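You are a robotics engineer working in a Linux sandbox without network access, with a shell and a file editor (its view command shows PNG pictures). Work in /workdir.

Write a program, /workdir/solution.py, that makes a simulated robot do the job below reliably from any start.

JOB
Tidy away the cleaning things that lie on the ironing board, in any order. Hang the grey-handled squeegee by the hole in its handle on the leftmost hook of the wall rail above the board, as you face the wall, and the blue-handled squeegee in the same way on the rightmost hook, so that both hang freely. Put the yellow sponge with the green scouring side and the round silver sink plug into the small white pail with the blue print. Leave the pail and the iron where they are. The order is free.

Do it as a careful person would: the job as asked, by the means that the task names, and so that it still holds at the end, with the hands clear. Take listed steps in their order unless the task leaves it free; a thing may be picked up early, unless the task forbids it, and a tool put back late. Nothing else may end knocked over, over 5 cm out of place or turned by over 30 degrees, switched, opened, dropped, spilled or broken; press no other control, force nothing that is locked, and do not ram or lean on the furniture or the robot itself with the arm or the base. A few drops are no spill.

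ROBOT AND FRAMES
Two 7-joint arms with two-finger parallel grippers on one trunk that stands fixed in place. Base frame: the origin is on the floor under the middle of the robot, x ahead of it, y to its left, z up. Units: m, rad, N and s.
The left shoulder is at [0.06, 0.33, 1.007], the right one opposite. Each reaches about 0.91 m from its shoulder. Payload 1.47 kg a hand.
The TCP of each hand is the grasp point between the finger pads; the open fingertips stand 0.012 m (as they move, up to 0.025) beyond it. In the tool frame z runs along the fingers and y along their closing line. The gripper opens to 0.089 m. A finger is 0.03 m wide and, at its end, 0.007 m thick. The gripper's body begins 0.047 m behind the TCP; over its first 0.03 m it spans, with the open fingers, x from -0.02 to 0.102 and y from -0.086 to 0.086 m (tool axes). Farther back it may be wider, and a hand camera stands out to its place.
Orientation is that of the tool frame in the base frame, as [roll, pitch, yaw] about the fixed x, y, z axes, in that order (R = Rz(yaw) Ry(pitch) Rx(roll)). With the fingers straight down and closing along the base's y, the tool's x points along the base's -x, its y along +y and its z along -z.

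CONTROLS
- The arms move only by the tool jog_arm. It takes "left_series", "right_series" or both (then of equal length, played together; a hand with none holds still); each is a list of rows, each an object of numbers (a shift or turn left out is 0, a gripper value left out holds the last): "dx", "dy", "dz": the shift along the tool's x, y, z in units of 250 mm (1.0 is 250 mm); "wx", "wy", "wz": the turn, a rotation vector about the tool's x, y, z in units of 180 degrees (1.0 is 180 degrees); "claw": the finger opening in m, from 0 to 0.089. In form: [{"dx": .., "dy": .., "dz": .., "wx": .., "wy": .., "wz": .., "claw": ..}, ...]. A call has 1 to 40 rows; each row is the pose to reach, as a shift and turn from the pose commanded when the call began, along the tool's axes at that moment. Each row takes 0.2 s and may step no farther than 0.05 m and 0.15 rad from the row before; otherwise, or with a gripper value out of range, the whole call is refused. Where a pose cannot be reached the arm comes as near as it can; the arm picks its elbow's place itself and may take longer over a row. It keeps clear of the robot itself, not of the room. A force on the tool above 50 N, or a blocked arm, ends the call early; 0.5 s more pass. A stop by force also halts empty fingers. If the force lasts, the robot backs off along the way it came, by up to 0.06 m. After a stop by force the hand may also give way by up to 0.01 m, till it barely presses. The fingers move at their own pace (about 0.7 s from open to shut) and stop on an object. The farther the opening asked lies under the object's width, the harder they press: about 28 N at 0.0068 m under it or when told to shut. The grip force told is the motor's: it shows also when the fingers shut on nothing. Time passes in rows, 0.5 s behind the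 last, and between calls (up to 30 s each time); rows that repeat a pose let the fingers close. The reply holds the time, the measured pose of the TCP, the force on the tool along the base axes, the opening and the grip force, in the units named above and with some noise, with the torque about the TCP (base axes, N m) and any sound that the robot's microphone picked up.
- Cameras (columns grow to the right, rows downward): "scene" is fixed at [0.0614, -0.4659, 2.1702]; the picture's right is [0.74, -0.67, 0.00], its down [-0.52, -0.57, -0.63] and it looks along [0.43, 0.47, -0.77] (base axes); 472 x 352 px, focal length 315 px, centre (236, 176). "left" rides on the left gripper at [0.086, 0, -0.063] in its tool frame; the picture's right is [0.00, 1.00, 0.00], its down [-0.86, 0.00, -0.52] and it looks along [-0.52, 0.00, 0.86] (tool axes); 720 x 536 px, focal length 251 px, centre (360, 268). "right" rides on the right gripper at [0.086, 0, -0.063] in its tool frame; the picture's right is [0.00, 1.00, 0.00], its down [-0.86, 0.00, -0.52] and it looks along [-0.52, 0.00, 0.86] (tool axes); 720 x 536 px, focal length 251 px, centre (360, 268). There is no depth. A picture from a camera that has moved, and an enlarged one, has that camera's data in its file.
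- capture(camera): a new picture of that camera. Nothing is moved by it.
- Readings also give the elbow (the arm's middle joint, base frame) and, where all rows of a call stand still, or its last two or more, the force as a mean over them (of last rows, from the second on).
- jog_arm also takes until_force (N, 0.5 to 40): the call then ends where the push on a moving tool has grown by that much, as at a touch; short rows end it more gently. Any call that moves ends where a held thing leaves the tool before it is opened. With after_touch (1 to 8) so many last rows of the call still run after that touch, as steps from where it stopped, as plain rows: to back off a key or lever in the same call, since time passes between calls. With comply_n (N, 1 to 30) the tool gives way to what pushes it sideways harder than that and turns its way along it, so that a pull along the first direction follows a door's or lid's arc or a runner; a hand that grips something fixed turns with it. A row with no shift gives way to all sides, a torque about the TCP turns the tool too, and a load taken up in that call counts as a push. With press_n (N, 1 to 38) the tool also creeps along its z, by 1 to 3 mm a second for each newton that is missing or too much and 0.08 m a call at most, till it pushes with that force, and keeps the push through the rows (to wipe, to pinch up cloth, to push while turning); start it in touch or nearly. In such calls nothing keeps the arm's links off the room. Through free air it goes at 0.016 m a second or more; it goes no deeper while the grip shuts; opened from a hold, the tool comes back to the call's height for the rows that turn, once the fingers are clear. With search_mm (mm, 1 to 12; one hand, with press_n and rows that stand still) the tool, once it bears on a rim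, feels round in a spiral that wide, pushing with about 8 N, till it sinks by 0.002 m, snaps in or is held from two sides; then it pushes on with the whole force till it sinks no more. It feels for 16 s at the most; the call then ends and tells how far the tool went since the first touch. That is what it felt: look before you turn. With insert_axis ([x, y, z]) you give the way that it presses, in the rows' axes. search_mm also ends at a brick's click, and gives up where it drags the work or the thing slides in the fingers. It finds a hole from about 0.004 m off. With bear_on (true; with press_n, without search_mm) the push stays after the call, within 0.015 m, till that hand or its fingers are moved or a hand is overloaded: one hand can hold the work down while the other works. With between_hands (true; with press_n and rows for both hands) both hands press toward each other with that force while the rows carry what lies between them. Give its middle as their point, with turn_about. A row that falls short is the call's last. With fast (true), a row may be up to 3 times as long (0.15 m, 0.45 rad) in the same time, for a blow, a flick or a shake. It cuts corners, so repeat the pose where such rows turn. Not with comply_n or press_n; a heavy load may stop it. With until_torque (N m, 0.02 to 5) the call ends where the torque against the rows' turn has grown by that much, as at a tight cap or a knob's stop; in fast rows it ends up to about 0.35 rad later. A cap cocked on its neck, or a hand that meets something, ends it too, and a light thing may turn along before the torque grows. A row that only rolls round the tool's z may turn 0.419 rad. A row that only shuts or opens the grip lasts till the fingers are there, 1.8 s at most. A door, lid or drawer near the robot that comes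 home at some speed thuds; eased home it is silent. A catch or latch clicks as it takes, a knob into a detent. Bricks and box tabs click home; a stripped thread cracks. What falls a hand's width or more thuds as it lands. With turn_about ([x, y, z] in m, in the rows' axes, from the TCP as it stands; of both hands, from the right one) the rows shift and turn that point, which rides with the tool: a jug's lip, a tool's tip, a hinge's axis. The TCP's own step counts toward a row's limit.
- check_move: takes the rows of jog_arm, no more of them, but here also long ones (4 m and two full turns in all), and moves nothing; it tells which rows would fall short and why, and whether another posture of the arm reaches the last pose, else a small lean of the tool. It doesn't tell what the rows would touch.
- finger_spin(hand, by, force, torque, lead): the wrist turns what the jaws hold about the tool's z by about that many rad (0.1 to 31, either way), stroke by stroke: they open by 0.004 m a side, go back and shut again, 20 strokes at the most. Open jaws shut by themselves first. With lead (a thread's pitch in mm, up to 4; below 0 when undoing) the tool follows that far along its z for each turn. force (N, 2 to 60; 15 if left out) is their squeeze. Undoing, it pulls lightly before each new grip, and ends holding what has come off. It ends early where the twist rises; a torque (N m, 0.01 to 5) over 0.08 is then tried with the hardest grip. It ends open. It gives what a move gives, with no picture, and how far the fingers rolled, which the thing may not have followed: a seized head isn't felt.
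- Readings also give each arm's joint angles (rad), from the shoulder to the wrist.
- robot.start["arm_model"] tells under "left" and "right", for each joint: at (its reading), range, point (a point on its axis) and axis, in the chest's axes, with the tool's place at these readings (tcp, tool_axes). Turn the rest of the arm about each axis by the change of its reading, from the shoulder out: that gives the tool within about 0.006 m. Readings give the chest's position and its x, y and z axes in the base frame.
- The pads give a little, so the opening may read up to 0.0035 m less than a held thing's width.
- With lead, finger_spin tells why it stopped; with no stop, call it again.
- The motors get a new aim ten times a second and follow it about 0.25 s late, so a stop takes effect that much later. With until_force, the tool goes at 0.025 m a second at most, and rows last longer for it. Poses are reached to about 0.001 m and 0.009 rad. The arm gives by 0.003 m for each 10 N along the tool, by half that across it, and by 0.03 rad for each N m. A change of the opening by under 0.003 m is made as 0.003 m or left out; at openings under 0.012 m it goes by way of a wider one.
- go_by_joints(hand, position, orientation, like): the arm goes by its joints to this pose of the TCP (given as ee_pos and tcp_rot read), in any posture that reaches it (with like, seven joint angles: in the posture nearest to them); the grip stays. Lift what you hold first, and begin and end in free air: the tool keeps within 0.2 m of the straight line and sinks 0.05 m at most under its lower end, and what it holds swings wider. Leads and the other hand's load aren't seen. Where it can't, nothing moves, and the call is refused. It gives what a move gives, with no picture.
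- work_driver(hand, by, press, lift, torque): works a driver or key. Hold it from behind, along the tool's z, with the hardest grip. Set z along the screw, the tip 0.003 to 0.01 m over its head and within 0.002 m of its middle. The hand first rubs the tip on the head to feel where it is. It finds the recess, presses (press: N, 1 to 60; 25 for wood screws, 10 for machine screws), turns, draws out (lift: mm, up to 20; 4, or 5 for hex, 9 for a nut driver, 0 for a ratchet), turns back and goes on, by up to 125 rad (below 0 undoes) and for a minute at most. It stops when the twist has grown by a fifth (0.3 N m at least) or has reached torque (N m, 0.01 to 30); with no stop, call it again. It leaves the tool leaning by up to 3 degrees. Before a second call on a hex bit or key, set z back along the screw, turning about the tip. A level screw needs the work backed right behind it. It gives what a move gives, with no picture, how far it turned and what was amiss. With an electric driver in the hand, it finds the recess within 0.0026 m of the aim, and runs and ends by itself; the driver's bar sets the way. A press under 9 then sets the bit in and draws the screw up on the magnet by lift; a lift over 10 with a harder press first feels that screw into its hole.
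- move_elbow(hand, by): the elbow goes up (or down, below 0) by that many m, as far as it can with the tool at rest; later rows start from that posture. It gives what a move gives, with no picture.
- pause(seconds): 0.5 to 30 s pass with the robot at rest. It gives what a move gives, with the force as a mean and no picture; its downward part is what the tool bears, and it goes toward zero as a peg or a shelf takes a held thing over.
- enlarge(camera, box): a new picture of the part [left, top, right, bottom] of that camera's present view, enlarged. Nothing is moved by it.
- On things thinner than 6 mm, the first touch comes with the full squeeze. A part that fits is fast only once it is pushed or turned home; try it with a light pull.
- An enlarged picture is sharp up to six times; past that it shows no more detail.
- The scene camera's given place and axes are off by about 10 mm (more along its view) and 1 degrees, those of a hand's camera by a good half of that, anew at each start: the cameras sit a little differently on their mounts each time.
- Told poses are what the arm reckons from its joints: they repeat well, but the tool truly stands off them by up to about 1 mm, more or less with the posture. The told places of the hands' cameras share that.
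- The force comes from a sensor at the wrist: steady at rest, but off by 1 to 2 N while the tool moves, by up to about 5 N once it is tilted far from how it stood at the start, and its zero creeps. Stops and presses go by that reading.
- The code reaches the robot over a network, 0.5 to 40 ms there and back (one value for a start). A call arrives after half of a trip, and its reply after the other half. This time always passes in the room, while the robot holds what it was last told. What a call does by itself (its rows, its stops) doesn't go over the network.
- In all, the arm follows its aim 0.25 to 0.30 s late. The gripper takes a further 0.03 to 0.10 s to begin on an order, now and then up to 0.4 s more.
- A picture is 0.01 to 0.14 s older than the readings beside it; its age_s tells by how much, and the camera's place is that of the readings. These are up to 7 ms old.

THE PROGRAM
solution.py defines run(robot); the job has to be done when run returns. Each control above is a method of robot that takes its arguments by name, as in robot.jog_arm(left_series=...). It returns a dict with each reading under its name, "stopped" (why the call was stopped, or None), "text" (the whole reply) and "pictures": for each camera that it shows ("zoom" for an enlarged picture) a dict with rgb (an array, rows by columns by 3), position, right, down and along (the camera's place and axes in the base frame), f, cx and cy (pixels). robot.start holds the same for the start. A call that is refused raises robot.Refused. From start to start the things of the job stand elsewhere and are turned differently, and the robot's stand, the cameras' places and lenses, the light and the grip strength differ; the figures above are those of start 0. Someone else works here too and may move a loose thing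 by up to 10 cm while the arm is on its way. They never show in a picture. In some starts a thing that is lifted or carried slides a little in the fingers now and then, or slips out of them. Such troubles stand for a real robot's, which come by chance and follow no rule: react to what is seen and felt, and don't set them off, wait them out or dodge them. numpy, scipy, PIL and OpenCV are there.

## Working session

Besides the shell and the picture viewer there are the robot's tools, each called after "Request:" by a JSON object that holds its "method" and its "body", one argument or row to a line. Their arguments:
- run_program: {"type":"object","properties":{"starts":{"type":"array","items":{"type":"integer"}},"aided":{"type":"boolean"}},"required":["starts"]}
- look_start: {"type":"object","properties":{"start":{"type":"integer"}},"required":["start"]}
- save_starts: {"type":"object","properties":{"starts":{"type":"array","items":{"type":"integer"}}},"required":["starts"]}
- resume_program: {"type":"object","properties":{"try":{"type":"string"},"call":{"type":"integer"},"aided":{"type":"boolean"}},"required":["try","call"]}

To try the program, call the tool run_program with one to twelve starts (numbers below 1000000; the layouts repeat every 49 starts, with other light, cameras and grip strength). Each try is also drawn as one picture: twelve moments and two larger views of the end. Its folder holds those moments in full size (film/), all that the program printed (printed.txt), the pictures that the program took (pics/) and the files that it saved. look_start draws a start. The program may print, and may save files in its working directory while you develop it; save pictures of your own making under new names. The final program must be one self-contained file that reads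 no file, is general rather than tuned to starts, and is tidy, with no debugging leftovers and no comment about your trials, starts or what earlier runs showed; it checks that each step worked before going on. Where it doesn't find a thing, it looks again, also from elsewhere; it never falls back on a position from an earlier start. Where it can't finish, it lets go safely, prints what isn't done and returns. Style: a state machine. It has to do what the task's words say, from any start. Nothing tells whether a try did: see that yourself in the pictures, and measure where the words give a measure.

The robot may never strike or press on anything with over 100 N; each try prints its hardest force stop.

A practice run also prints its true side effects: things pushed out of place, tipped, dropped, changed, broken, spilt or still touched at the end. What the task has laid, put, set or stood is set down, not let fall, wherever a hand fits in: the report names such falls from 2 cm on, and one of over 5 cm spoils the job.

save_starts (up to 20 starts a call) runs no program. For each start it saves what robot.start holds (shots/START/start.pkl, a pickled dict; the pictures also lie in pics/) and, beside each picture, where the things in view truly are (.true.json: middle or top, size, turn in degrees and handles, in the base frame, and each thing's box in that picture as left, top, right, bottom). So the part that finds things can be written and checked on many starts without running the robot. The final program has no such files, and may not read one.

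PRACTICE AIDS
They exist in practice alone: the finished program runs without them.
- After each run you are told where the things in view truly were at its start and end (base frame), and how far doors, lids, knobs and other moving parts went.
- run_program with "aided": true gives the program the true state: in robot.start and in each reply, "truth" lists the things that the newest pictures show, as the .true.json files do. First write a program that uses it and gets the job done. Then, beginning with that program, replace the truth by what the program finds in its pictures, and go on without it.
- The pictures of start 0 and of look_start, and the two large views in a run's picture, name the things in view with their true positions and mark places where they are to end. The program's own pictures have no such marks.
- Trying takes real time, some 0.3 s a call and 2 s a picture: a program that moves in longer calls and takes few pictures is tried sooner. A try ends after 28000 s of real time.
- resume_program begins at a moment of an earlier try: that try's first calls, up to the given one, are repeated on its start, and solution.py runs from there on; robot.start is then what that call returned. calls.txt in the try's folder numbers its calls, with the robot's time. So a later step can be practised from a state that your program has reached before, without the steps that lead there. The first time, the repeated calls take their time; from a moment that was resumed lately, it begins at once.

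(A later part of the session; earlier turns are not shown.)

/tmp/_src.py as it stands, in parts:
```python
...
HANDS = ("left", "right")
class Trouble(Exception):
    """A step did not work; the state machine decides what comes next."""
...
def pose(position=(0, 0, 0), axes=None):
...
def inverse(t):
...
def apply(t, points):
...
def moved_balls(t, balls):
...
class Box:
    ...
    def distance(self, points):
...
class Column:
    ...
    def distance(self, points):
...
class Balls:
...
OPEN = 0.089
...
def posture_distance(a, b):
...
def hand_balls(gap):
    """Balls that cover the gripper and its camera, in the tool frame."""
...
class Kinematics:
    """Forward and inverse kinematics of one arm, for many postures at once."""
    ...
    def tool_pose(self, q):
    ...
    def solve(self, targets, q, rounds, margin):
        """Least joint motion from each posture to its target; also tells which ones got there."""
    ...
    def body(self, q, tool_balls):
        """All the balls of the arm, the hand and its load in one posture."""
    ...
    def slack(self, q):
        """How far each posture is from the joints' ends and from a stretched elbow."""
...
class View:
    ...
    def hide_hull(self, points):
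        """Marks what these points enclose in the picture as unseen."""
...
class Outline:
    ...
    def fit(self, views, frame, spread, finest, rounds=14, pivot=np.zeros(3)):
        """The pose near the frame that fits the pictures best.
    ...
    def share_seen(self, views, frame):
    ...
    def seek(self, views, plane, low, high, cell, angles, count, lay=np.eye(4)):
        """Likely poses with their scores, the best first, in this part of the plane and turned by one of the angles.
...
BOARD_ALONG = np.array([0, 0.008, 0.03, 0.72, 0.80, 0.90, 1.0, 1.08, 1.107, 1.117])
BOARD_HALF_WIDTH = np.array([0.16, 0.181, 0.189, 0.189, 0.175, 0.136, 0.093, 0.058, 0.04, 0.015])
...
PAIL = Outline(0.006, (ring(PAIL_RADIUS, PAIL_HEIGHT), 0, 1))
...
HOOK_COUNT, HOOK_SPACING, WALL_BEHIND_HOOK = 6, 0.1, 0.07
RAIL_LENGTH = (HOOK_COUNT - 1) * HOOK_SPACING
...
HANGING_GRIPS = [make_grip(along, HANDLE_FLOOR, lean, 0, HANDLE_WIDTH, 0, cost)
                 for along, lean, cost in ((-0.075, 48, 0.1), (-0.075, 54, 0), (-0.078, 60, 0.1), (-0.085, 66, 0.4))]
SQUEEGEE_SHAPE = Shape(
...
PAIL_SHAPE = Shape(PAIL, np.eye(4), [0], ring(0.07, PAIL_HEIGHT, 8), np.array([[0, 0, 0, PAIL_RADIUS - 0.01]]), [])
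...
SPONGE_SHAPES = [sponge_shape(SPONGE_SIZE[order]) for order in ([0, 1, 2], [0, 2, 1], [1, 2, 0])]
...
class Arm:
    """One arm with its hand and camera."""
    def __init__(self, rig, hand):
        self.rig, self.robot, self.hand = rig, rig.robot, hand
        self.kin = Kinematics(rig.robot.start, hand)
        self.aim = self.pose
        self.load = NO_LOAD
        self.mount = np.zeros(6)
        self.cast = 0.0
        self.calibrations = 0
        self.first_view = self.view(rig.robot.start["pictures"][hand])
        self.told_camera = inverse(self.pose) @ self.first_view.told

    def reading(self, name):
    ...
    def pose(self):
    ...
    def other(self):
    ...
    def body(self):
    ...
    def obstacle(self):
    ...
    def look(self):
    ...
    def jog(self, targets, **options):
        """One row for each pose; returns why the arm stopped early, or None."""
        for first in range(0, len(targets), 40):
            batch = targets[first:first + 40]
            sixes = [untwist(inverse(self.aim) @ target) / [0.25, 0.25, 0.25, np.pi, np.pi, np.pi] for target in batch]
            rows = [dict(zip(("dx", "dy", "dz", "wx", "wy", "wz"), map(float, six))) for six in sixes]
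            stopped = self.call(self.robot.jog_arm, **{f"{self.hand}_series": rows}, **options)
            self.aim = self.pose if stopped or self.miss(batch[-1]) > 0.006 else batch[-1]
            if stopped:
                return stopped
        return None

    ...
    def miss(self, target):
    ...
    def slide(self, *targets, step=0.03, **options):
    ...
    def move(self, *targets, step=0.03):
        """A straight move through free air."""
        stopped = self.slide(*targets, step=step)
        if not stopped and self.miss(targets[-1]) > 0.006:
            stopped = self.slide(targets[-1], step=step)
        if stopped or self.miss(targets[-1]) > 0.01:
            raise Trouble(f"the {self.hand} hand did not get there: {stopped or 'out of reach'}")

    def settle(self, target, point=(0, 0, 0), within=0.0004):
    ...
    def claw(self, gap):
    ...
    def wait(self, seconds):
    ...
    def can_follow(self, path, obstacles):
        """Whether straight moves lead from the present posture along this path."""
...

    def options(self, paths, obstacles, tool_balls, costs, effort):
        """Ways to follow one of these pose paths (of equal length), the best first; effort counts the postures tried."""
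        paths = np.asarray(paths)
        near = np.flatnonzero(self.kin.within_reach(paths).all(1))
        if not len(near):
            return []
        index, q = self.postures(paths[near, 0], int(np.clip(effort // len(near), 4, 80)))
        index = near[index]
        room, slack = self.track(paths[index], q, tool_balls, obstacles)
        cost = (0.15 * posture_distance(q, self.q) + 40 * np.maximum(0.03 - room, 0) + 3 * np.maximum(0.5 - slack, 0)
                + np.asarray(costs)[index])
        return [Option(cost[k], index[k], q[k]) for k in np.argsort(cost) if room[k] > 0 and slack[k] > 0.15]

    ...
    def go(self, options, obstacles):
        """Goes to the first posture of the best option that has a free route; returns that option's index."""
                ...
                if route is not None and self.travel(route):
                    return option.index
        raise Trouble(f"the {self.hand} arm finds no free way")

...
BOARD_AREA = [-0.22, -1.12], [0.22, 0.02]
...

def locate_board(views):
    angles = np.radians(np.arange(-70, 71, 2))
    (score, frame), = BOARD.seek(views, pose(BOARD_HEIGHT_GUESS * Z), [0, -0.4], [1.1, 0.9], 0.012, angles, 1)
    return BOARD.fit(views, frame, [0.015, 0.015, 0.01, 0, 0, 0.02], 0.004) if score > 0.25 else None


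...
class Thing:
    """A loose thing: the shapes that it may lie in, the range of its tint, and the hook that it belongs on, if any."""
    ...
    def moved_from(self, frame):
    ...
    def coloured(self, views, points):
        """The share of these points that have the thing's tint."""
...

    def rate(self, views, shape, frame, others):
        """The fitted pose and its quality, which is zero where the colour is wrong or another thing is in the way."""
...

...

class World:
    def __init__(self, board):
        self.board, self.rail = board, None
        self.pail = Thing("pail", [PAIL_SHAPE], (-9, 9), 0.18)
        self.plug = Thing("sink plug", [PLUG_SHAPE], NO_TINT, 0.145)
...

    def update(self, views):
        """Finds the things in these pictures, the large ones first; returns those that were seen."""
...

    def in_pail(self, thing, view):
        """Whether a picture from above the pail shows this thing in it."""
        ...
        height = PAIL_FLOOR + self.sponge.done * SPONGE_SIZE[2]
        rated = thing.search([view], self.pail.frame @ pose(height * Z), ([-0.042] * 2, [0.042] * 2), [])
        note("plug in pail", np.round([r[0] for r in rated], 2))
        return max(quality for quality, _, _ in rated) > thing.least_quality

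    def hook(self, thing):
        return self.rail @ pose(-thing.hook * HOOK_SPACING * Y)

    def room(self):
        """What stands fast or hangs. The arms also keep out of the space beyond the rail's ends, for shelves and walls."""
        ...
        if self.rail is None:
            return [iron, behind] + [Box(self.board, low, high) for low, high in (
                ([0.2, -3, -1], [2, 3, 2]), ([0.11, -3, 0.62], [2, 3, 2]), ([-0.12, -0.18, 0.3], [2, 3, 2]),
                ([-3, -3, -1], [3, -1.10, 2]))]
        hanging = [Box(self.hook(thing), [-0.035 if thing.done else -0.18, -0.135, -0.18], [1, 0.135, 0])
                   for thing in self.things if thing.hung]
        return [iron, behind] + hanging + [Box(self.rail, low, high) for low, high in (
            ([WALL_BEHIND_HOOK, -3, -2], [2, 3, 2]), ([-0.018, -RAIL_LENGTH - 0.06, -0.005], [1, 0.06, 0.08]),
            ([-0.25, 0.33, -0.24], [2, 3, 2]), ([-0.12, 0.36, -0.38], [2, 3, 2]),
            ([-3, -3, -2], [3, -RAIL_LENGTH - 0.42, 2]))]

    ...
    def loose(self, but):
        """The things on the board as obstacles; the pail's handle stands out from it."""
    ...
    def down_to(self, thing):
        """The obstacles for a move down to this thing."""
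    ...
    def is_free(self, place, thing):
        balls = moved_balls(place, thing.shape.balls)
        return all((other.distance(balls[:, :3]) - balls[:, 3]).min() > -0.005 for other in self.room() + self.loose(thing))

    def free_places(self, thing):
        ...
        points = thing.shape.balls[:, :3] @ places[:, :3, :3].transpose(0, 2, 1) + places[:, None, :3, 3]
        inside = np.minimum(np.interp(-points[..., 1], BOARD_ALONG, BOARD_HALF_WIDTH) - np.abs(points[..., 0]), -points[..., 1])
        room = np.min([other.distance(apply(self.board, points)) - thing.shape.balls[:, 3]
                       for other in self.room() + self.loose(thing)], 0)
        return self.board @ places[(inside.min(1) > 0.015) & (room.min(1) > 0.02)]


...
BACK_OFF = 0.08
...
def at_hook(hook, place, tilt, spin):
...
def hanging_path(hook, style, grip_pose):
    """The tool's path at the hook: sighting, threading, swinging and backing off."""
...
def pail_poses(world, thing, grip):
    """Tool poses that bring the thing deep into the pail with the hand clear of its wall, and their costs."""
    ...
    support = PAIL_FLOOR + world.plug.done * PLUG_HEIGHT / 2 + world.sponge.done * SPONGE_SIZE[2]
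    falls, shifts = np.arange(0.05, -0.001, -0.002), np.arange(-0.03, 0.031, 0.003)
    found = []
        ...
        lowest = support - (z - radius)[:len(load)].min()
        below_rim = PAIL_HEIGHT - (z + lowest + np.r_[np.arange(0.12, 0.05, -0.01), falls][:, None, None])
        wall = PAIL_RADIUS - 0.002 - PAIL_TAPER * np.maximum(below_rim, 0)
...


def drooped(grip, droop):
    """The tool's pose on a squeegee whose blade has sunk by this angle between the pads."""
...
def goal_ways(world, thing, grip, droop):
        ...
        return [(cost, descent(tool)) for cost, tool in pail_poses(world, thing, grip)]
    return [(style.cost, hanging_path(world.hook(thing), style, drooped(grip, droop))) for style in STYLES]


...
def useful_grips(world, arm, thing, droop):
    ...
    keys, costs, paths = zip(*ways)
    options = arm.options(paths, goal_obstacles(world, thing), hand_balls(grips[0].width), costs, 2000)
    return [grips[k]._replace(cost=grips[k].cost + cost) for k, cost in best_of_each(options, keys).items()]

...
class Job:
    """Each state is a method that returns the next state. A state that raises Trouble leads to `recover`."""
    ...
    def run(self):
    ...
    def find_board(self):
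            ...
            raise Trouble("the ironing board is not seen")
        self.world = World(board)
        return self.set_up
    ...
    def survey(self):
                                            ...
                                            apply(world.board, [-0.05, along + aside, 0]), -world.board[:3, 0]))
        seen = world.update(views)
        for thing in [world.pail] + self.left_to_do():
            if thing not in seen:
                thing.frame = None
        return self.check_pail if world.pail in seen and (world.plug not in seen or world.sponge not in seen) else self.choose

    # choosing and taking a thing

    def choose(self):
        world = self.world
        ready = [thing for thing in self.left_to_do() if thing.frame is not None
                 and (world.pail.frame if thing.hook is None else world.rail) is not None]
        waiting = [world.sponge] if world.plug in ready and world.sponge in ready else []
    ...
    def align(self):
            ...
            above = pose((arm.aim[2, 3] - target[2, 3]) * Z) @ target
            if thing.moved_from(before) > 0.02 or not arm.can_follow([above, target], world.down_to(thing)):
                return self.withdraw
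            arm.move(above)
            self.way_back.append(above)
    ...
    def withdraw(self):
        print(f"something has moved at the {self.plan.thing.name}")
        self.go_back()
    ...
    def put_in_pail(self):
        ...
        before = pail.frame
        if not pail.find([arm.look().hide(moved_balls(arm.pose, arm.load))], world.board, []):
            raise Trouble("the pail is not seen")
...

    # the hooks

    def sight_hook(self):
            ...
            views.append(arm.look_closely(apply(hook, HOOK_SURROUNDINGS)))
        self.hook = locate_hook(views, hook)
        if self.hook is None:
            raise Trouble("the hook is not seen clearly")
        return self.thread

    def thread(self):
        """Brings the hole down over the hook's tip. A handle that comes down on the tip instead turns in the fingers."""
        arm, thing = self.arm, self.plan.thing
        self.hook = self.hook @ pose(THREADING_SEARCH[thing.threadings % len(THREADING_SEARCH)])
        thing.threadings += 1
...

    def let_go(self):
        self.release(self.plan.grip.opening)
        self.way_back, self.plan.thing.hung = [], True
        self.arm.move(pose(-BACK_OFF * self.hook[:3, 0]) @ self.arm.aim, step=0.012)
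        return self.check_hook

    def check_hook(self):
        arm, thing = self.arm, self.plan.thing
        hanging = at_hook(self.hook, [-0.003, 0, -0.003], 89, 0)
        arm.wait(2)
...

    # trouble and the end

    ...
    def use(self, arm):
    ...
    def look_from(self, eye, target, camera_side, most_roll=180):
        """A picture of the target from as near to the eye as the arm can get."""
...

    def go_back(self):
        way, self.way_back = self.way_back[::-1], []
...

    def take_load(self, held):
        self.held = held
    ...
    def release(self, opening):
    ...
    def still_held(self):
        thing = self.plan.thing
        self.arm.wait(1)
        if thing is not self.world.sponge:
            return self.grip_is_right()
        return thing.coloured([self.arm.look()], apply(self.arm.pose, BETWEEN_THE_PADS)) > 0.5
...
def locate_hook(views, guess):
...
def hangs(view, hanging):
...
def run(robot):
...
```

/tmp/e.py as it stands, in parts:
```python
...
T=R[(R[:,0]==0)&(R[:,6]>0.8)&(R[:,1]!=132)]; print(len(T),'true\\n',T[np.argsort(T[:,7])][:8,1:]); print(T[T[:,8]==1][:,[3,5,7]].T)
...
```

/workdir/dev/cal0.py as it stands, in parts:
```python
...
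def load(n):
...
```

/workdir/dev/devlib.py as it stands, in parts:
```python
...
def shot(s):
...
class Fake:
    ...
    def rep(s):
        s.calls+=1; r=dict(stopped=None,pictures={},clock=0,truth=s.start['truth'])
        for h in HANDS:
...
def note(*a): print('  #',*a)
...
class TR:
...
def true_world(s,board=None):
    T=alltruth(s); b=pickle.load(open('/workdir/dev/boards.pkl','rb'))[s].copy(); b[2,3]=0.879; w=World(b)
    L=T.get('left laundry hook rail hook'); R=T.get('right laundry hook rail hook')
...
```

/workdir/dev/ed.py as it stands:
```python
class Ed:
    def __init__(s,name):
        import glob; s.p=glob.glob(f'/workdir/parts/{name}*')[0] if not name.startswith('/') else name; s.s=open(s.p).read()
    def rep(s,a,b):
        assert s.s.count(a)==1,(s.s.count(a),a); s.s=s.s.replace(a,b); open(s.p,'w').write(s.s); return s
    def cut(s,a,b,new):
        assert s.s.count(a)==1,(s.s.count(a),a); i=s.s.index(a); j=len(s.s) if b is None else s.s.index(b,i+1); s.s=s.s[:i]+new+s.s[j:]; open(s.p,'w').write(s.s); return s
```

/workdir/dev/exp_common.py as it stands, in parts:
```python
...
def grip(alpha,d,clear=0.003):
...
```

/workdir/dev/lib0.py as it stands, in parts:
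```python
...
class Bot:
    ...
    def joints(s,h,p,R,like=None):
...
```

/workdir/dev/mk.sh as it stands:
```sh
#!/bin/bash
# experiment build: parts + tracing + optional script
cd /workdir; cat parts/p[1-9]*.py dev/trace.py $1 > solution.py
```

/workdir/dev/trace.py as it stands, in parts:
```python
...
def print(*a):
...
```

```bash
cd /workdir && python3 - <<'EOF'
import sys; sys.path.insert(0,'dev')
from ed import Ed
Ed('p6').rep('''            self.aim = self.pose if stopped or self.miss(batch[-1]) > 0.006 else batch[-1]
''','''            fell_short = "out of reach" in self.rig.readings["text"] or self.miss(batch[-1]) > 0.006
            self.aim = self.pose if stopped or fell_short else batch[-1]
''')
Ed('p5').rep("((-0.075, 48, 0.1), (-0.075, 54, 0), (-0.078, 60, 0.1), (-0.085, 66, 0.4))","((-0.08, 48, 0.1), (-0.08, 54, 0), (-0.085, 60, 0.1), (-0.087, 66, 0.4))")
Ed('p8').rep('''    return [(style.cost, hanging_path(world.hook(thing), style, drooped(grip, droop))) for style in STYLES]
''','''    return [(style.cost + cost, hanging_path(world.hook(thing), style, drooped(grip, droop + reserve)))
            for style in STYLES for reserve, cost in ((0.1, 0), (0, 1))]
''').rep("costs, 2000)","costs, 2600)")
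e=Ed('p7')
e.cut("    def rate(self","class World",'''    @staticmethod
    def rate(views, shape, frame):
        frame = shape.outline.fit(views, frame, [0.004, 0.004, 0, 0, 0, 0.04 * (len(shape.angles) > 1)], 0.0012, 9)
        return Sighting(shape.outline.quality(views, frame, 0.0012), shape, frame)

    def search(self, views, plane, area):
        """What has the thing's outline and colour in this part of the plane."""
        sightings = [self.rate(views, shape, frame) for shape in self.shapes
                     for _, frame in shape.outline.seek(views, plane, *area, 0.004, shape.angles, 8, shape.lay)]
        return [one for one in sightings if self.coloured(views, apply(one.frame, one.shape.marks)) > 0.7]

    def find(self, views, board, area, others, least_quality):
        """Takes the best sighting that lies on the board and not in one of the other things."""
        for quality, shape, frame in sorted(self.search(views, board, area), key=lambda one: -one.quality):
            balls = moved_balls(frame, shape.balls)
            TR.found(self, quality, frame, 2)
            if quality < least_quality:
                break
            if inside_board(apply(inverse(board), balls[:, :3].mean(0))) > 0.015 and room_round(balls, others) > -0.018:
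                self.shape, self.frame, self.hung = shape, frame, False
                return True
        return False

    def follow(self, views, board, others):
        """Looks where the thing was and, if that place is in view and seems empty, round about it."""
        share = self.shape.outline.share_seen(views, self.frame)
        quality, _, frame = self.rate(views, self.shape, self.frame)
        quality /= max(share, 0.45)
        TR.found(self, quality, frame, 1)
        if share > 0.4 and quality < 1.3 * self.least_quality:
            spot = apply(inverse(board), self.frame[:3, 3])[:2]
            if self.find(views, board, (spot - 0.14, spot + 0.14), others, 1.2 * max(quality, self.least_quality)):
                return True
        if quality > self.least_quality:
            self.frame = frame
        return quality > 0.6 * self.least_quality


''')
e.rep('''

def locate_board(views):''','''
Sighting = collections.namedtuple("Sighting", "quality shape frame")


def inside_board(points):
    """How far these points of the board's frame are from its edge; below zero beside the board."""
    along = -points[..., 1]
    return np.minimum(np.interp(along, BOARD_ALONG, BOARD_HALF_WIDTH) - np.abs(points[..., 0]), along)


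def room_round(balls, obstacles):
    return min(((obstacle.distance(balls[:, :3]) - balls[:, 3]).min() for obstacle in obstacles), default=1.0)


def locate_board(views):''')
e.rep('''    def __init__(self, board):
        self.board, self.rail = board, None
''','''    """What is known of the room. `stand` holds the balls of the robot as it stood at first: that space is free."""

    def __init__(self, board, stand):
        self.board, self.stand = board, stand
        self.rail, self.measured_hooks = None, {}
''')
e.cut("    def update(self, views):","    def in_pail",'''    def update(self, views, afresh=False):
        """Follows the things in these pictures, or seeks them afresh, the large ones first; returns those that were seen."""
        things, seen = [thing for thing in [self.pail] + self.things[::-1] if thing.lying], []
        for thing in things if afresh else []:
            thing.frame = None
        for thing in things:
            others = [Balls(other.balls()) for other in things if other is not thing and other.frame is not None]
            if afresh:
                found = thing.find(views, self.board, BOARD_AREA, others, thing.least_quality)
            else:
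                found = thing.frame is not None and thing.follow(views, self.board, others)
            if found:
                seen.append(thing)
            for view in views if found and thing is self.pail else []:
                view.hide_hull(apply(thing.frame, np.vstack([PAIL.points, PAIL_SHAPE.marks * [1, 1, 0]])))
        return seen

''')
e.rep('''        rated = thing.search([view], self.pail.frame @ pose(height * Z), ([-0.042] * 2, [0.042] * 2), [])
        note("plug in pail", np.round([r[0] for r in rated], 2))
        return max(quality for quality, _, _ in rated) > thing.least_quality

    def hook(self, thing):
        return self.rail @ pose(-thing.hook * HOOK_SPACING * Y)
''','''        sightings = thing.search([view], self.pail.frame @ pose(height * Z), ([-0.042] * 2, [0.042] * 2))
        note("plug in pail", np.round([r[0] for r in sightings], 2))
        return any(one.quality > thing.least_quality for one in sightings)

    def hook(self, thing):
        return self.measured_hooks.get(thing.hook, self.rail @ pose(-thing.hook * HOOK_SPACING * Y))

    def goal(self, thing):
        """The frame of the pail or hook where this thing belongs; None while that is unknown."""
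        if thing.hook is None:
            return self.pail.frame
        return None if self.rail is None else self.hook(thing)

    def side_wall(self, frame, y):
        """All to the right of this y, where a wall may be, but for the robot's own place."""
        stand = moved_balls(inverse(frame), self.stand)
        return Box(frame, [-3, -3, -2], [3, min(y, (stand[:, 1] - stand[:, 3]).min() - 0.03), 2])
''')
e.rep('''            return [iron, behind] + [Box(self.board, low, high) for low, high in (
                ([0.2, -3, -1], [2, 3, 2]), ([0.11, -3, 0.62], [2, 3, 2]), ([-0.12, -0.18, 0.3], [2, 3, 2]),
                ([-3, -3, -1], [3, -1.10, 2]))]
''','''            return [iron, behind, self.side_wall(self.board, -BOARD_ALONG[-1])] + [Box(self.board, low, high) for low, high in (
                ([0.2, -3, -1], [2, 3, 2]), ([0.11, -3, 0.62], [2, 3, 2]), ([-0.12, -0.18, 0.3], [2, 3, 2]))]
''')
e.rep('''        return [iron, behind] + hanging + [Box(self.rail, low, high) for low, high in (''','''        return [iron, behind, self.side_wall(self.rail, -RAIL_LENGTH - 0.42)] + hanging + [Box(self.rail, low, high) for low, high in (''')
e.rep('''([-0.12, 0.36, -0.38], [2, 3, 2]),
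            ([-3, -3, -2], [3, -RAIL_LENGTH - 0.42, 2]))]''','''([-0.12, 0.36, -0.38], [2, 3, 2]))]''')
e.rep('''        balls = moved_balls(place, thing.shape.balls)
        return all((other.distance(balls[:, :3]) - balls[:, 3]).min() > -0.005 for other in self.room() + self.loose(thing))
''','''        return room_round(moved_balls(place, thing.shape.balls), self.room() + self.loose(thing)) > -0.005
''')
e.rep('''        inside = np.minimum(np.interp(-points[..., 1], BOARD_ALONG, BOARD_HALF_WIDTH) - np.abs(points[..., 0]), -points[..., 1])
''','').rep("(inside.min(1) > 0.015)","(inside_board(points).min(1) > 0.015)")

e=Ed('p9')
e.rep("World(board)","World(board, np.vstack([arm.body() for arm in self.rig.arms.values()]))")
e.cut("        seen = world.update(views)\n","    # choosing and taking",'''        world.update(views, afresh=True)
        return self.check_goals

    def check_goals(self):
        """Looks whether the things that do not lie on the board are where they belong."""
        world = self.world
        for thing in world.things:
            goal = world.goal(thing)
            if thing.frame is None and not thing.done and goal is not None:
                if self.plan is None:
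                    self.use(min(self.rig.arms.values(), key=lambda arm: np.linalg.norm(goal[:3, 3] - arm.kin.shoulder)))
                thing.done = self.seen_in_pail(thing) if thing.hook is None else self.seen_on_hook(thing)
                thing.lying = not thing.done
        if self.plan and not self.plan.thing.done:
            raise Trouble(f"the {self.plan.thing.name} is not seen where it belongs")
        return self.choose

''')
e.rep('''if thing.frame is not None
                 and (world.pail.frame if thing.hook is None else world.rail) is not None]''','''if thing.frame is not None and world.goal(thing) is not None]''')
e.rep("if not pail.find([arm.look()","if not pail.follow([arm.look()")
e.cut("        return self.check_pail\n","    # the hooks",'''        return self.check_goals

''')
e.rep('''        self.hook = locate_hook(views, hook)
        if self.hook is None:
            raise Trouble("the hook is not seen clearly")
        return self.thread
''','''        hook = locate_hook(views, hook)
        if hook is None:
            raise Trouble("the hook is not seen clearly")
        world.measured_hooks[self.plan.thing.hook] = hook
        return self.thread
''')
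e.rep("self.hook = self.hook @ pose(THREADING","self.hook = self.world.hook(thing) @ pose(THREADING")
e.cut("    def let_go(self):","    # trouble and the end",'''    def let_go(self):
        thing = self.plan.thing
        self.release(self.plan.grip.opening)
        self.way_back, thing.frame, thing.hung = [], None, True
        self.arm.move(pose(-BACK_OFF * self.hook[:3, 0]) @ self.arm.aim, step=0.012)
        self.arm.wait(2)
        return self.check_goals

''')
e.cut("    def go_back(self):","    def take_load",'''    def seen_in_pail(self, thing):
        world = self.world
        self.arm.claw(OPEN)
        view = self.look_from(apply(world.pail.frame, 0.28 * Z), world.pail.frame[:3, 3], -world.board[:3, 0])
        world.pail.follow([view], world.board, [])
        return world.in_pail(thing, view)

    def seen_on_hook(self, thing):
        hook = self.world.hook(thing)
        hanging = at_hook(hook, [-0.003, 0, -0.003], 89, 0)
        seen = (thing.hung and self.plan is not None and hangs(self.arm.look(), hanging)) or any(
            hangs(self.look_from(apply(hook, [-0.28, side, -0.1]), apply(hook, -0.08 * Z), Z), hanging) for side in (0.08, -0.08))
        thing.hung |= seen
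        return seen

    def go_back(self):
        """Retraces the way that the hand came in on."""
        way, self.way_back = self.way_back[::-1], []
        for target in way:
            if self.arm.slide(target, step=0.015, until_force=20) or self.arm.miss(target) > 0.01:
                raise Trouble(f"the {self.arm.hand} hand is held on its way back")

''')
e.rep('''        self.arm.wait(1)
        if thing is not''','''        self.arm.wait(1)
        note("held", self.arm.gap, self.arm.reading("finger_force")) if thing.hook is None else 0
        if thing is not''')
Ed('/workdir/dev/devlib.py').rep("w=World(b)","d=shot(s)[0]; w=World(b,np.vstack([Kinematics(d,h).body(np.array(d[h+'_joint angles']),hand_balls(OPEN)) for h in HANDS]))").rep("dict(stopped=None,","dict(text='',stopped=None,")
EOF
cat > dev/fakejob.py <<'EOF'
"""whole state machine on the kinematic fake, with true places instead of perception"""
import devlib
from devlib import *
D=devlib
D.note=lambda *a: None
class TR2(TR):
    def state(job,st):
        G['job']=job; G['states'].append(st.__name__)
        if st.__name__=='approach':
            p=job.plan; G['out'].append('%s%s %s %.0f c%.1f'%('SHIFT ' if p.place is not None else '',p.thing.name[:4],p.arm.hand[0],np.degrees(np.arctan2(p.grip.pose[2,0],abs(p.grip.pose[2,2]))),p.cost))
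D.TR=TR2; G={}
droop=float(sys.argv[2]) if len(sys.argv)>2 else 0.04
D.locate_board=lambda V: G['w'].board.copy(); D.locate_rail=lambda V,b: G['w'].rail
D.calibrate=lambda V,p: np.r_[np.zeros(6),0.879]
def update(self,views,afresh=False):
    if afresh and not G.get('first'):
        G['first']=1
        for a,b in zip([self.pail]+self.things,[G['w'].pail]+G['w'].things): a.frame=b.frame
    return [t for t in [self.pail]+self.things if t.lying and t.frame is not None]
World.update=update; World.in_pail=lambda *a: True; Thing.follow=lambda *a: True
D.locate_hook=lambda V,g: g; D.hangs=lambda *a: True
D.locate_handle=lambda v,g,p: G['job'].arm.pose@inverse(drooped(G['job'].plan.grip,droop))
Job.grip_is_right=Job.still_held=lambda s: True; Arm.feel=lambda *a: True
for s in eval(sys.argv[1]):
    d,t=shot(s); f=Fake(d,t); G.clear(); G.update(w=true_world(s),states=[],out=[]); t0=time.time()
    run(f); print(s,' | '.join(G['out']),'calls',f.calls,'%.0fs'%(time.time()-t0),flush=True)
EOF
export OMP_NUM_THREADS=1 OPENBLAS_NUM_THREADS=1; timeout 500 python3 dev/fakejob.py "[41,16,19]" 2>&1 | tail -30
```

```text
all is tidied away
41 sink r 18 c0.5 | spon r 40 c1.9 | blue r 48 c1.3 | SHIFT grey l -35 c5.8 | grey r 66 c2.4 calls 323 17s
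all is tidied away
16 sink r 18 c0.6 | spon r 0 c1.3 | grey l 54 c1.9 | blue r 54 c1.1 calls 305 16s
all is tidied away
19 sink r 18 c0.5 | spon r -12 c1.5 | SHIFT blue r 0 c7.1 | blue r 66 c3.4 | SHIFT grey l 0 c8.5 | grey l 66 c3.9 calls 315 20s
```

```bash
cd /workdir && export OMP_NUM_THREADS=1 OPENBLAS_NUM_THREADS=1; (timeout 570 python3 dev/fakejob.py "range(0,49,2)" > /tmp/f0.txt 2>&1 &  timeout 570 python3 dev/fakejob.py "range(1,49,2)" > /tmp/f1.txt 2>&1; wait); cat /tmp/f0.txt /tmp/f1.txt | grep -v "all is tidied"
```

```text
0 sink r 18 c0.6 | spon r -12 c1.2 | SHIFT grey l 0 c2.5 | grey l 60 c0.9 | SHIFT blue r 0 c2.4 | blue r 54 c0.9 calls 341 35s
2 sink r 18 c0.4 | spon r 25 c1.4 | blue r 60 c0.8 | SHIFT grey l 0 c3.1 | grey l 60 c1.2 calls 317 29s
4 sink r 18 c0.7 | spon r 25 c1.4 | grey l 54 c3.1 | SHIFT blue r 0 c2.6 | blue r 60 c0.9 calls 341 25s
6 sink r 18 c0.5 | spon r -12 c1.2 | blue r 54 c1.3 | SHIFT grey l -18 c3.0 | grey l 60 c1.1 calls 309 27s
8 sink r 18 c1.0 | spon r -12 c1.3 | grey l 48 c3.6 | blue r 54 c1.2 calls 304 18s
10 sink r 18 c1.2 | spon r -12 c1.3 | grey l 48 c3.2 | blue r 54 c0.9 calls 331 17s
12 sink r 18 c0.5 | spon r -12 c1.2 | blue r 54 c1.7 | SHIFT grey l 0 c3.1 | grey l 54 c1.0 calls 320 26s
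14 sink r 18 c0.5 | spon r 25 c1.9 | grey l 60 c2.7 | blue r 66 c1.9 calls 317 17s
16 sink r 18 c0.6 | spon r 0 c1.3 | grey l 54 c1.9 | blue r 54 c1.1 calls 305 16s
18 sink r 18 c0.9 | spon r 25 c1.2 | SHIFT grey r 35 c7.1 | grey r 66 c2.3 | SHIFT blue r 0 c2.9 | blue r 60 c1.1 calls 305 23s
20 sink r 18 c0.4 | spon r -12 c1.2 | blue r 60 c1.1 | SHIFT grey l 0 c4.2 | grey l 60 c1.8 calls 324 27s
22 sink r 18 c0.5 | spon r -12 c1.2 | blue r 66 c1.8 | SHIFT grey l 0 c7.4 | grey l 66 c3.1 calls 295 15s
24 sink r 18 c0.6 | spon r -12 c1.2 | blue r 54 c1.5 | SHIFT grey l 0 c4.0 | grey l 54 c1.1 calls 346 25s
26 sink r 18 c0.6 | spon r 40 c1.9 | grey l 66 c3.5 | blue r 66 c3.3 calls 276 12s
28 sink r 18 c0.6 | spon r -12 c1.2 | blue r 54 c2.4 | SHIFT grey l 0 c2.8 | grey l 54 c1.0 calls 334 26s
30 sink r 18 c0.5 | spon r -12 c1.2 | blue r 66 c2.5 | SHIFT grey l 0 c7.9 | grey l 66 c3.7 calls 318 15s
32 sink r 18 c0.5 | spon r -12 c1.2 | blue r 60 c2.1 | SHIFT grey l 0 c4.5 | grey l 66 c1.9 calls 302 26s
34 sink r 18 c0.4 | spon r -12 c1.1 | blue r 66 c2.1 | SHIFT grey l 0 c8.2 | grey l 66 c3.5 calls 315 15s
36 sink r 18 c0.6 | spon r -12 c1.2 | blue r 60 c1.3 | SHIFT grey l 18 c3.9 | grey l 60 c1.4 calls 317 26s
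38 sink r 18 c0.5 | spon r -12 c1.1 | blue r 54 c1.8 | SHIFT grey l -18 c3.2 | grey l 60 c1.3 calls 308 26s
something has moved at the grey squeegee
something has moved at the grey squeegee
something has moved at the grey squeegee
something has moved at the grey squeegee
something has moved at the grey squeegee
something has moved at the grey squeegee
40 sink r 18 c0.5 | spon r -12 c1.3 | grey l 60 c2.9 | grey l 60 c2.6 | grey l 60 c2.5 | grey l 60 c2.5 | grey l 60 c2.5 | grey l 60 c2.5 | grey l 60 c2.6 | SHIFT blue r 0 c2.6 | blue r 60 c0.9 calls 328 40s
42 sink l 18 c1.0 | spon l -12 c1.3 | blue r 60 c1.0 | SHIFT grey l 0 c2.8 | grey l 60 c1.0 calls 321 28s
44 sink r 18 c0.6 | spon r 25 c1.1 | SHIFT grey l 0 c2.7 | grey l 60 c0.9 | SHIFT blue r 0 c2.0 | blue r 60 c0.7 calls 323 34s
1 sink r 18 c0.5 | spon r -12 c1.3 | blue r 48 c2.9 | SHIFT grey l -18 c4.0 | grey l 60 c1.4 calls 318 26s
3 sink r 18 c0.5 | spon r -12 c1.2 | SHIFT grey l 18 c4.8 | grey l 66 c1.9 | SHIFT blue r 0 c2.6 | blue r 60 c0.9 calls 369 33s
5 sink r 18 c0.6 | spon r -12 c1.4 | blue r 60 c1.2 | SHIFT grey l 0 c4.4 | grey l 60 c1.6 calls 333 26s
7 sink r 18 c0.8 | spon r -12 c1.2 | grey l 60 c3.8 | SHIFT blue r 0 c3.3 | blue r 60 c1.2 calls 313 21s
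9 sink r 18 c0.6 | spon r -12 c1.2 | blue r 60 c1.6 | SHIFT grey l 35 c5.8 | grey r 66 c2.3 calls 338 26s
11 sink r 18 c0.9 | spon r -12 c1.1 | SHIFT grey l -18 c4.6 | grey l 60 c1.9 | SHIFT blue r 0 c2.5 | blue r 60 c0.9 calls 338 31s
13 sink l 18 c0.7 | spon l -12 c1.3 | SHIFT grey l 18 c5.1 | grey l 66 c1.6 | SHIFT blue r 0 c3.4 | blue r 60 c1.3 calls 346 27s
15 sink r 18 c0.8 | spon r -12 c1.1 | SHIFT grey l 0 c2.7 | grey l 54 c0.9 | SHIFT blue r 0 c2.4 | blue r 54 c0.9 calls 376 33s
17 sink r 18 c0.6 | spon r -12 c1.2 | SHIFT grey l 0 c4.4 | grey l 66 c1.7 | SHIFT blue r 0 c2.6 | blue r 60 c1.0 calls 357 33s
19 sink r 18 c0.5 | spon r -12 c1.5 | SHIFT blue r 0 c7.1 | blue r 66 c3.4 | SHIFT grey l 0 c8.5 | grey l 66 c3.9 calls 315 19s
21 sink r 18 c0.8 | spon r -12 c1.2 | grey l 54 c3.9 | blue r 60 c1.1 calls 301 17s
23 sink r 18 c0.5 | spon r -12 c1.3 | SHIFT grey l 18 c6.9 | grey l 66 c2.8 | SHIFT blue r 0 c3.7 | blue r 66 c1.5 calls 371 26s
25 sink r 18 c0.5 | spon r 25 c1.6 | SHIFT grey r 0 c2.9 | grey l 60 c1.2 | SHIFT blue r 0 c2.0 | blue r 60 c0.6 calls 351 34s
27 sink r 18 c0.4 | spon r 25 c1.3 | blue r 54 c2.9 | SHIFT grey l 0 c3.1 | grey l 60 c1.1 calls 316 26s
29 sink r 18 c0.5 | spon r -12 c1.1 | blue r 60 c0.9 | SHIFT grey l -35 c3.5 | grey l 60 c1.2 calls 301 26s
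31 sink r 18 c0.5 | spon r -12 c1.3 | SHIFT grey l 18 c3.6 | grey l 60 c1.1 | SHIFT blue r 0 c2.2 | blue r 60 c0.6 calls 328 32s
33 sink r 18 c0.5 | spon r -12 c1.1 | SHIFT grey r 18 c5.2 | grey r 66 c2.2 | SHIFT blue r 0 c3.3 | blue r 60 c1.3 calls 330 31s
35 sink r 18 c0.6 | spon l 25 c2.9 | grey l 54 c1.4 | SHIFT blue r 0 c2.1 | blue r 60 c0.7 calls 338 25s
37 sink r 18 c0.6 | spon r -12 c1.1 | grey l 60 c2.1 | blue r 54 c1.7 calls 325 17s
39 sink r 18 c0.7 | spon l 25 c1.7 | SHIFT grey l 0 c2.3 | grey l 60 c0.8 | SHIFT blue r 18 c2.4 | blue r 60 c0.7 calls 356 34s
41 sink r 18 c0.5 | spon r 40 c1.9 | blue r 48 c1.3 | SHIFT grey l -35 c5.8 | grey r 66 c2.4 calls 323 17s
```

```bash
cd /workdir && export OMP_NUM_THREADS=1 OPENBLAS_NUM_THREADS=1; (timeout 300 python3 dev/fakejob.py "[43,45,47,46,48]" 2>&1 | grep -v "all is tid" &  
sed 's/^for s in eval/_cf=Arm.can_follow\ndef cf(self,path,ob):\n    r=_cf(self,path,ob)\n    if not r:\n        dense=[self.pose]\n        for t in path: dense+=between(dense[-1],t,.03,.15)\n        o=G["job"].plan.options[0]; print(self.track(np.array([dense[1:]]*2),np.array([self.q,o.q]),self.tool_balls(),ob),self.q,o.q,posture_distance(self.q,o.q))\n    return r\nArm.can_follow=cf\nfor s in eval/' dev/fakejob.py > dev/_f.py; python3 dev/_f.py "[40]"; wait)
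python3 - <<'EOF'
import sys; sys.path.insert(0,'/workdir/dev')
from devlib import *
R=[]
for p in glob.glob('/workdir/runs/0[23]*/joints.pkl'):
    f=open(p,'rb')
    while True:
        try: r=pickle.load(f)
        except EOFError: break
        R.append([posture_distance(r['q0'],r['like']),posture_distance(r['q'],r['like']) if 'q' in r else -1,r.get('dt',-1)])
R=np.array(R); print(len(R),(R[:,1]<0).sum(),np.percentile(R[:,1],[10,50,75,90,97,100]),np.percentile(R[:,2],[10,50,90,97,100])); print(R[np.argsort(R[:,0])[:15]])
EOF
```

```text
(array([-0.0423,  0.0257]), array([0.0395, 0.2356])) [-0.1458 -0.9182 -0.2756  2.9197 -1.2157  0.1616  1.0463] [-0.0835 -0.9286 -0.3246  2.9086 -1.2869  0.2079  1.0957] 0.12124106149378719
something has moved at the grey squeegee
(array([-0.0423,  0.0257]), array([0.0395, 0.2361])) [-0.1458 -0.9182 -0.2756  2.9197 -1.2157  0.1616  1.0463] [-0.0977 -0.9258 -0.3139  2.9107 -1.2729  0.1971  1.0864] 0.0944489097031598
something has moved at the grey squeegee
(array([-0.0423,  0.0257]), array([0.0395, 0.2376])) [-0.1458 -0.9182 -0.2756  2.9197 -1.2157  0.1616  1.0463] [-0.1375 -0.9189 -0.2826  2.9176 -1.2289  0.1674  1.0563] 0.017662345518335378
something has moved at the grey squeegee
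(array([-0.0423,  0.0257]), array([0.0395, 0.2356])) [-0.1458 -0.9182 -0.2756  2.9197 -1.2157  0.1616  1.0463] [-0.1339 -0.9194 -0.2856  2.9169 -1.2333  0.1701  1.0593] 0.0248393548470368
something has moved at the grey squeegee
(array([-0.0423,  0.0257]), array([0.0395, 0.2377])) [-0.1458 -0.9182 -0.2756  2.9197 -1.2157  0.1616  1.0463] [-0.1416 -0.9182 -0.2793  2.9184 -1.2239  0.1644  1.0528] 0.00974075025458105
something has moved at the grey squeegee
(array([-0.0423,  0.0257]), array([0.0395, 0.2342])) [-0.1458 -0.9182 -0.2756  2.9197 -1.2157  0.1616  1.0463] [-0.126  -0.9207 -0.2918  2.9155 -1.2424  0.1759  1.0657] 0.04010437771712268
something has moved at the grey squeegee
all is tidied away
40 sink r 18 c0.5 | spon r -12 c1.3 | grey l 60 c2.9 | grey l 60 c2.6 | grey l 60 c2.5 | grey l 60 c2.5 | grey l 60 c2.5 | grey l 60 c2.5 | grey l 60 c2.6 | SHIFT blue r 0 c2.6 | blue r 60 c0.9 calls 328 43s
43 sink r 30 c1.2 | spon r -12 c1.3 | grey l 48 c4.0 | blue r 48 c3.3 calls 301 16s
45 sink r 18 c0.4 | spon r 25 c1.4 | SHIFT grey l 0 c2.4 | grey l 60 c0.9 | SHIFT blue r 0 c2.4 | blue r 60 c1.1 calls 353 33s
47 sink r 18 c0.6 | spon r 0 c1.4 | blue r 54 c3.0 | SHIFT grey l 0 c2.8 | grey l 60 c1.0 calls 316 26s
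46 sink r 18 c0.6 | spon r 25 c1.2 | SHIFT grey l 0 c7.5 | grey l 66 c3.4 | SHIFT blue r 0 c5.0 | blue r 66 c2.1 calls 335 20s
48 sink r 18 c0.6 | spon r -12 c1.2 | SHIFT grey l 0 c3.1 | grey l 60 c1.1 | SHIFT blue r 0 c2.1 | blue r 60 c0.7 calls 352 35s
3898 4 [0.01   0.0439 0.088  0.1432 0.3228 4.7546] [1.1   1.4   2.    2.309 9.1  ]
[[0.0329 0.0093 1.    ]
 [0.0344 0.01   0.9   ]
 [0.035  0.0062 1.    ]
 [0.0371 0.0419 1.    ]
 [0.051  0.0365 0.9   ]
 [0.0526 0.0171 0.8   ]
 [0.0587 0.0282 3.4   ]
 [0.0636 0.0259 1.7   ]
 [0.0639 0.039  1.    ]
 [0.0816 0.0337 0.9   ]
 [0.0858 0.0243 1.    ]
 [0.0859 0.013  2.4   ]
 [0.0928 0.0072 0.8   ]
 [0.1008 0.0085 1.    ]
 [0.1039 0.0558 1.2   ]]
```

```bash
cd /workdir && export OMP_NUM_THREADS=1 OPENBLAS_NUM_THREADS=1; python3 - <<'EOF'
import sys; sys.path.insert(0,'/workdir/dev')
from devlib import *
d,t=shot(40); k=Kinematics(d,'left')
for q0 in ([-0.1458,-0.9182,-0.2756,2.9197,-1.2157,0.1616,1.0463],[-0.0835,-0.9286,-0.3246,2.9086,-1.2869,0.2079,1.0957]):
    q=np.array([q0]); T=k.tool_pose(q)[0]
    for i in range(6):
        q,ok=k.solve(pose(-0.03*i*Z)@T,q,10,0.0); print(q,ok,k.slack(q))
print(k.limits.T)
EOF
```

```text
[[-0.1458 -0.9182 -0.2756  2.9197 -1.2157  0.1616  1.0463]] [ True] [0.2393]
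[[-0.4999 -0.7882 -0.0546  2.9001 -1.5274 -0.129   1.4065]] [ True] [0.259]
[[-0.9736 -0.793   0.3841  3.025  -1.0822 -0.4759  1.1134]] [ True] [0.134]
[[-1.1456 -0.7512  0.6471  3.0997 -0.7849 -0.6361  0.9361]] [ True] [0.0593]
[[-1.3351 -0.672   0.9631  3.1381 -0.5085 -0.7967  0.7996]] [ True] [0.021]
[[-1.6128 -0.5781  1.3667  3.1416 -0.2556 -0.9643  0.6819]] [ True] [0.0175]
[[-0.0835 -0.9286 -0.3246  2.9086 -1.2869  0.2079  1.0957]] [ True] [0.2505]
[[-0.2569 -0.8105 -0.2418  2.8938 -1.6163  0.0369  1.4361]] [ True] [0.2652]
[[-0.1502 -0.7389 -0.3059  2.8524 -2.0698  0.1033  1.8883]] [ True] [0.3066]
[[ 0.0267 -0.7094 -0.4469  2.8772 -2.2654  0.2334  2.051 ]] [ True] [0.2818]
[[ 0.1601 -0.6626 -0.5606  2.9008 -2.4301  0.3411  2.1985]] [ True] [0.2583]
[[ 0.2787 -0.5939 -0.6641  2.9193 -2.577   0.4428  2.3449]] [ True] [0.2397]
[[-3.0543 -2.0246 -3.0543 -0.0524 -3.0543 -1.6581 -3.0543]
 [ 3.0543  2.0595  3.0543  3.1591  3.0543  3.1067  3.0543]]
```

```bash
cd /workdir && export OMP_NUM_THREADS=1 OPENBLAS_NUM_THREADS=1; python3 - <<'EOF'
import sys; sys.path.insert(0,'dev')
from ed import Ed
e=Ed('p6')
e.rep('''        self.calibrations = 0
''','''        self.calibrations = 0
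        self.arrival, self.shunned = self.q, []
''')
e.rep('''        if stopped or self.miss(targets[-1]) > 0.01:
            raise''','''        if stopped or self.miss(targets[-1]) > 0.01:
            self.shun()
            raise''')
e.rep('''    def options(self,''','''    def shun(self):
        """The posture in which this path was begun did not serve: later plans prefer others."""
        self.shunned.append(self.arrival)

    def options(self,''')
e.rep('''                + np.asarray(costs)[index])
''','''                + np.asarray(costs)[index] + 2 * sum(posture_distance(q, other) < 0.35 for other in self.shunned))
''')
e.rep('''                    return option.index
''','''                    self.arrival = self.q
                    return option.index
''')
e=Ed('p9')
e.rep('''            if thing.moved_from(before) > 0.02 or not arm.can_follow([above, target], world.down_to(thing)):
                return self.withdraw
''','''            if thing.moved_from(before) > 0.02:
                return self.withdraw
            if not arm.can_follow([above, target], world.down_to(thing)):
                arm.shun()
                return self.withdraw
''').rep('''print(f"something has moved at the {self.plan.thing.name}")''','''print(f"the way to the {self.plan.thing.name} is planned anew")''')
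Ed('p8').rep("np.arange(0.05, -0.001, -0.002)","np.arange(0.036, -0.001, -0.002)").rep("np.arange(0.12, 0.05, -0.01)","np.arange(0.12, 0.036, -0.008)")
EOF
python3 dev/fakejob.py "[40,35]"; python3 - <<'EOF'
import sys; sys.path.insert(0,'/workdir/dev')
from devlib import *
w=true_world(0)
for done in (0,1):
  w.plug.done=done
  for sh in SPONGE_SHAPES:
    w.sponge.shape=sh
    for g in sh.grips[::2]:
        P=pail_poses(w,w.sponge,g)[::12]
        print(done,'lean %.0f'%np.degrees(np.arctan2(g.pose[2,0],abs(g.pose[2,2]))),'c%.2f'%g.cost,[('c%.2f'%c,'low %.3f'%((lambda b:(b[:,2]-b[:,3]).min()-0.879)(moved_balls(T@inverse(g.pose),sh.balls))),'mid %.3f'%(moved_balls(T@inverse(g.pose),sh.balls)[:,2].mean()-0.879),'tilt %.0f'%np.degrees(np.arccos(min(1,(T@inverse(g.pose))[2,2])))) for c,T in P[:1]])
    if done==0: break
EOF
```

```text
the way to the grey squeegee is planned anew
all is tidied away
40 sink r 18 c0.5 | spon r -12 c1.3 | grey l 60 c2.9 | grey l 60 c2.6 | SHIFT blue r 0 c2.7 | blue r 60 c0.9 calls 308 27s
all is tidied away
35 sink r 18 c0.6 | spon l 25 c2.9 | grey l 54 c1.4 | SHIFT blue r 0 c2.1 | blue r 60 c0.7 calls 338 26s
0 lean 0 c0.00 [('c1.69', 'low 0.032', 'mid 0.052', 'tilt 6')]
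0 lean 12 c0.15 [('c1.52', 'low 0.030', 'mid 0.050', 'tilt 6')]
0 lean -12 c0.15 [('c1.43', 'low 0.024', 'mid 0.051', 'tilt 18')]
0 lean 25 c0.31 [('c1.31', 'low 0.020', 'mid 0.047', 'tilt 19')]
0 lean 25 c0.56 [('c0.93', 'low 0.010', 'mid 0.040', 'tilt 25')]
0 lean 40 c0.75 [('c0.69', 'low 0.004', 'mid 0.039', 'tilt 34')]
0 lean 55 c0.94 [('c0.75', 'low 0.004', 'mid 0.042', 'tilt 43')]
1 lean 0 c0.00 [('c1.02', 'low 0.033', 'mid 0.054', 'tilt 6')]
1 lean 12 c0.15 [('c0.86', 'low 0.029', 'mid 0.050', 'tilt 6')]
1 lean -12 c0.15 [('c0.76', 'low 0.023', 'mid 0.050', 'tilt 18')]
1 lean 25 c0.31 [('c0.65', 'low 0.021', 'mid 0.049', 'tilt 19')]
1 lean 25 c0.56 [('c0.44', 'low 0.017', 'mid 0.048', 'tilt 25')]
1 lean 40 c0.75 [('c0.49', 'low 0.017', 'mid 0.049', 'tilt 28')]
1 lean 55 c0.94 [('c0.65', 'low 0.017', 'mid 0.053', 'tilt 37')]
1 lean 0 c0.00 [('c-0.00', 'low 0.017', 'mid 0.051', 'tilt 0')]
1 lean 12 c0.15 [('c0.00', 'low 0.017', 'mid 0.051', 'tilt 0')]
1 lean -12 c0.15 [('c0.10', 'low 0.017', 'mid 0.054', 'tilt 6')]
1 lean 25 c0.31 [('c0.02', 'low 0.017', 'mid 0.052', 'tilt 1')]
1 lean 25 c0.56 [('c0.02', 'low 0.017', 'mid 0.052', 'tilt 1')]
1 lean 40 c0.75 [('c0.17', 'low 0.017', 'mid 0.056', 'tilt 10')]
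1 lean 55 c0.94 [('c0.28', 'low 0.017', 'mid 0.058', 'tilt 13')]
1 lean 0 c0.00 [('c-0.00', 'low 0.017', 'mid 0.066', 'tilt 0')]
1 lean 12 c0.15 [('c0.00', 'low 0.017', 'mid 0.066', 'tilt 0')]
1 lean -12 c0.15 [('c0.00', 'low 0.017', 'mid 0.066', 'tilt 0')]
1 lean 25 c0.31 [('c0.02', 'low 0.017', 'mid 0.066', 'tilt 1')]
1 lean 25 c0.56 [('c0.02', 'low 0.017', 'mid 0.066', 'tilt 1')]
1 lean 40 c0.75 [('c0.03', 'low 0.018', 'mid 0.067', 'tilt 2')]
1 lean 55 c0.94 [('c0.23', 'low 0.017', 'mid 0.069', 'tilt 13')]
```

```bash
cd /workdir && bash dev/mk.sh && python3 -c "import solution"
```

```text
(no output)
```

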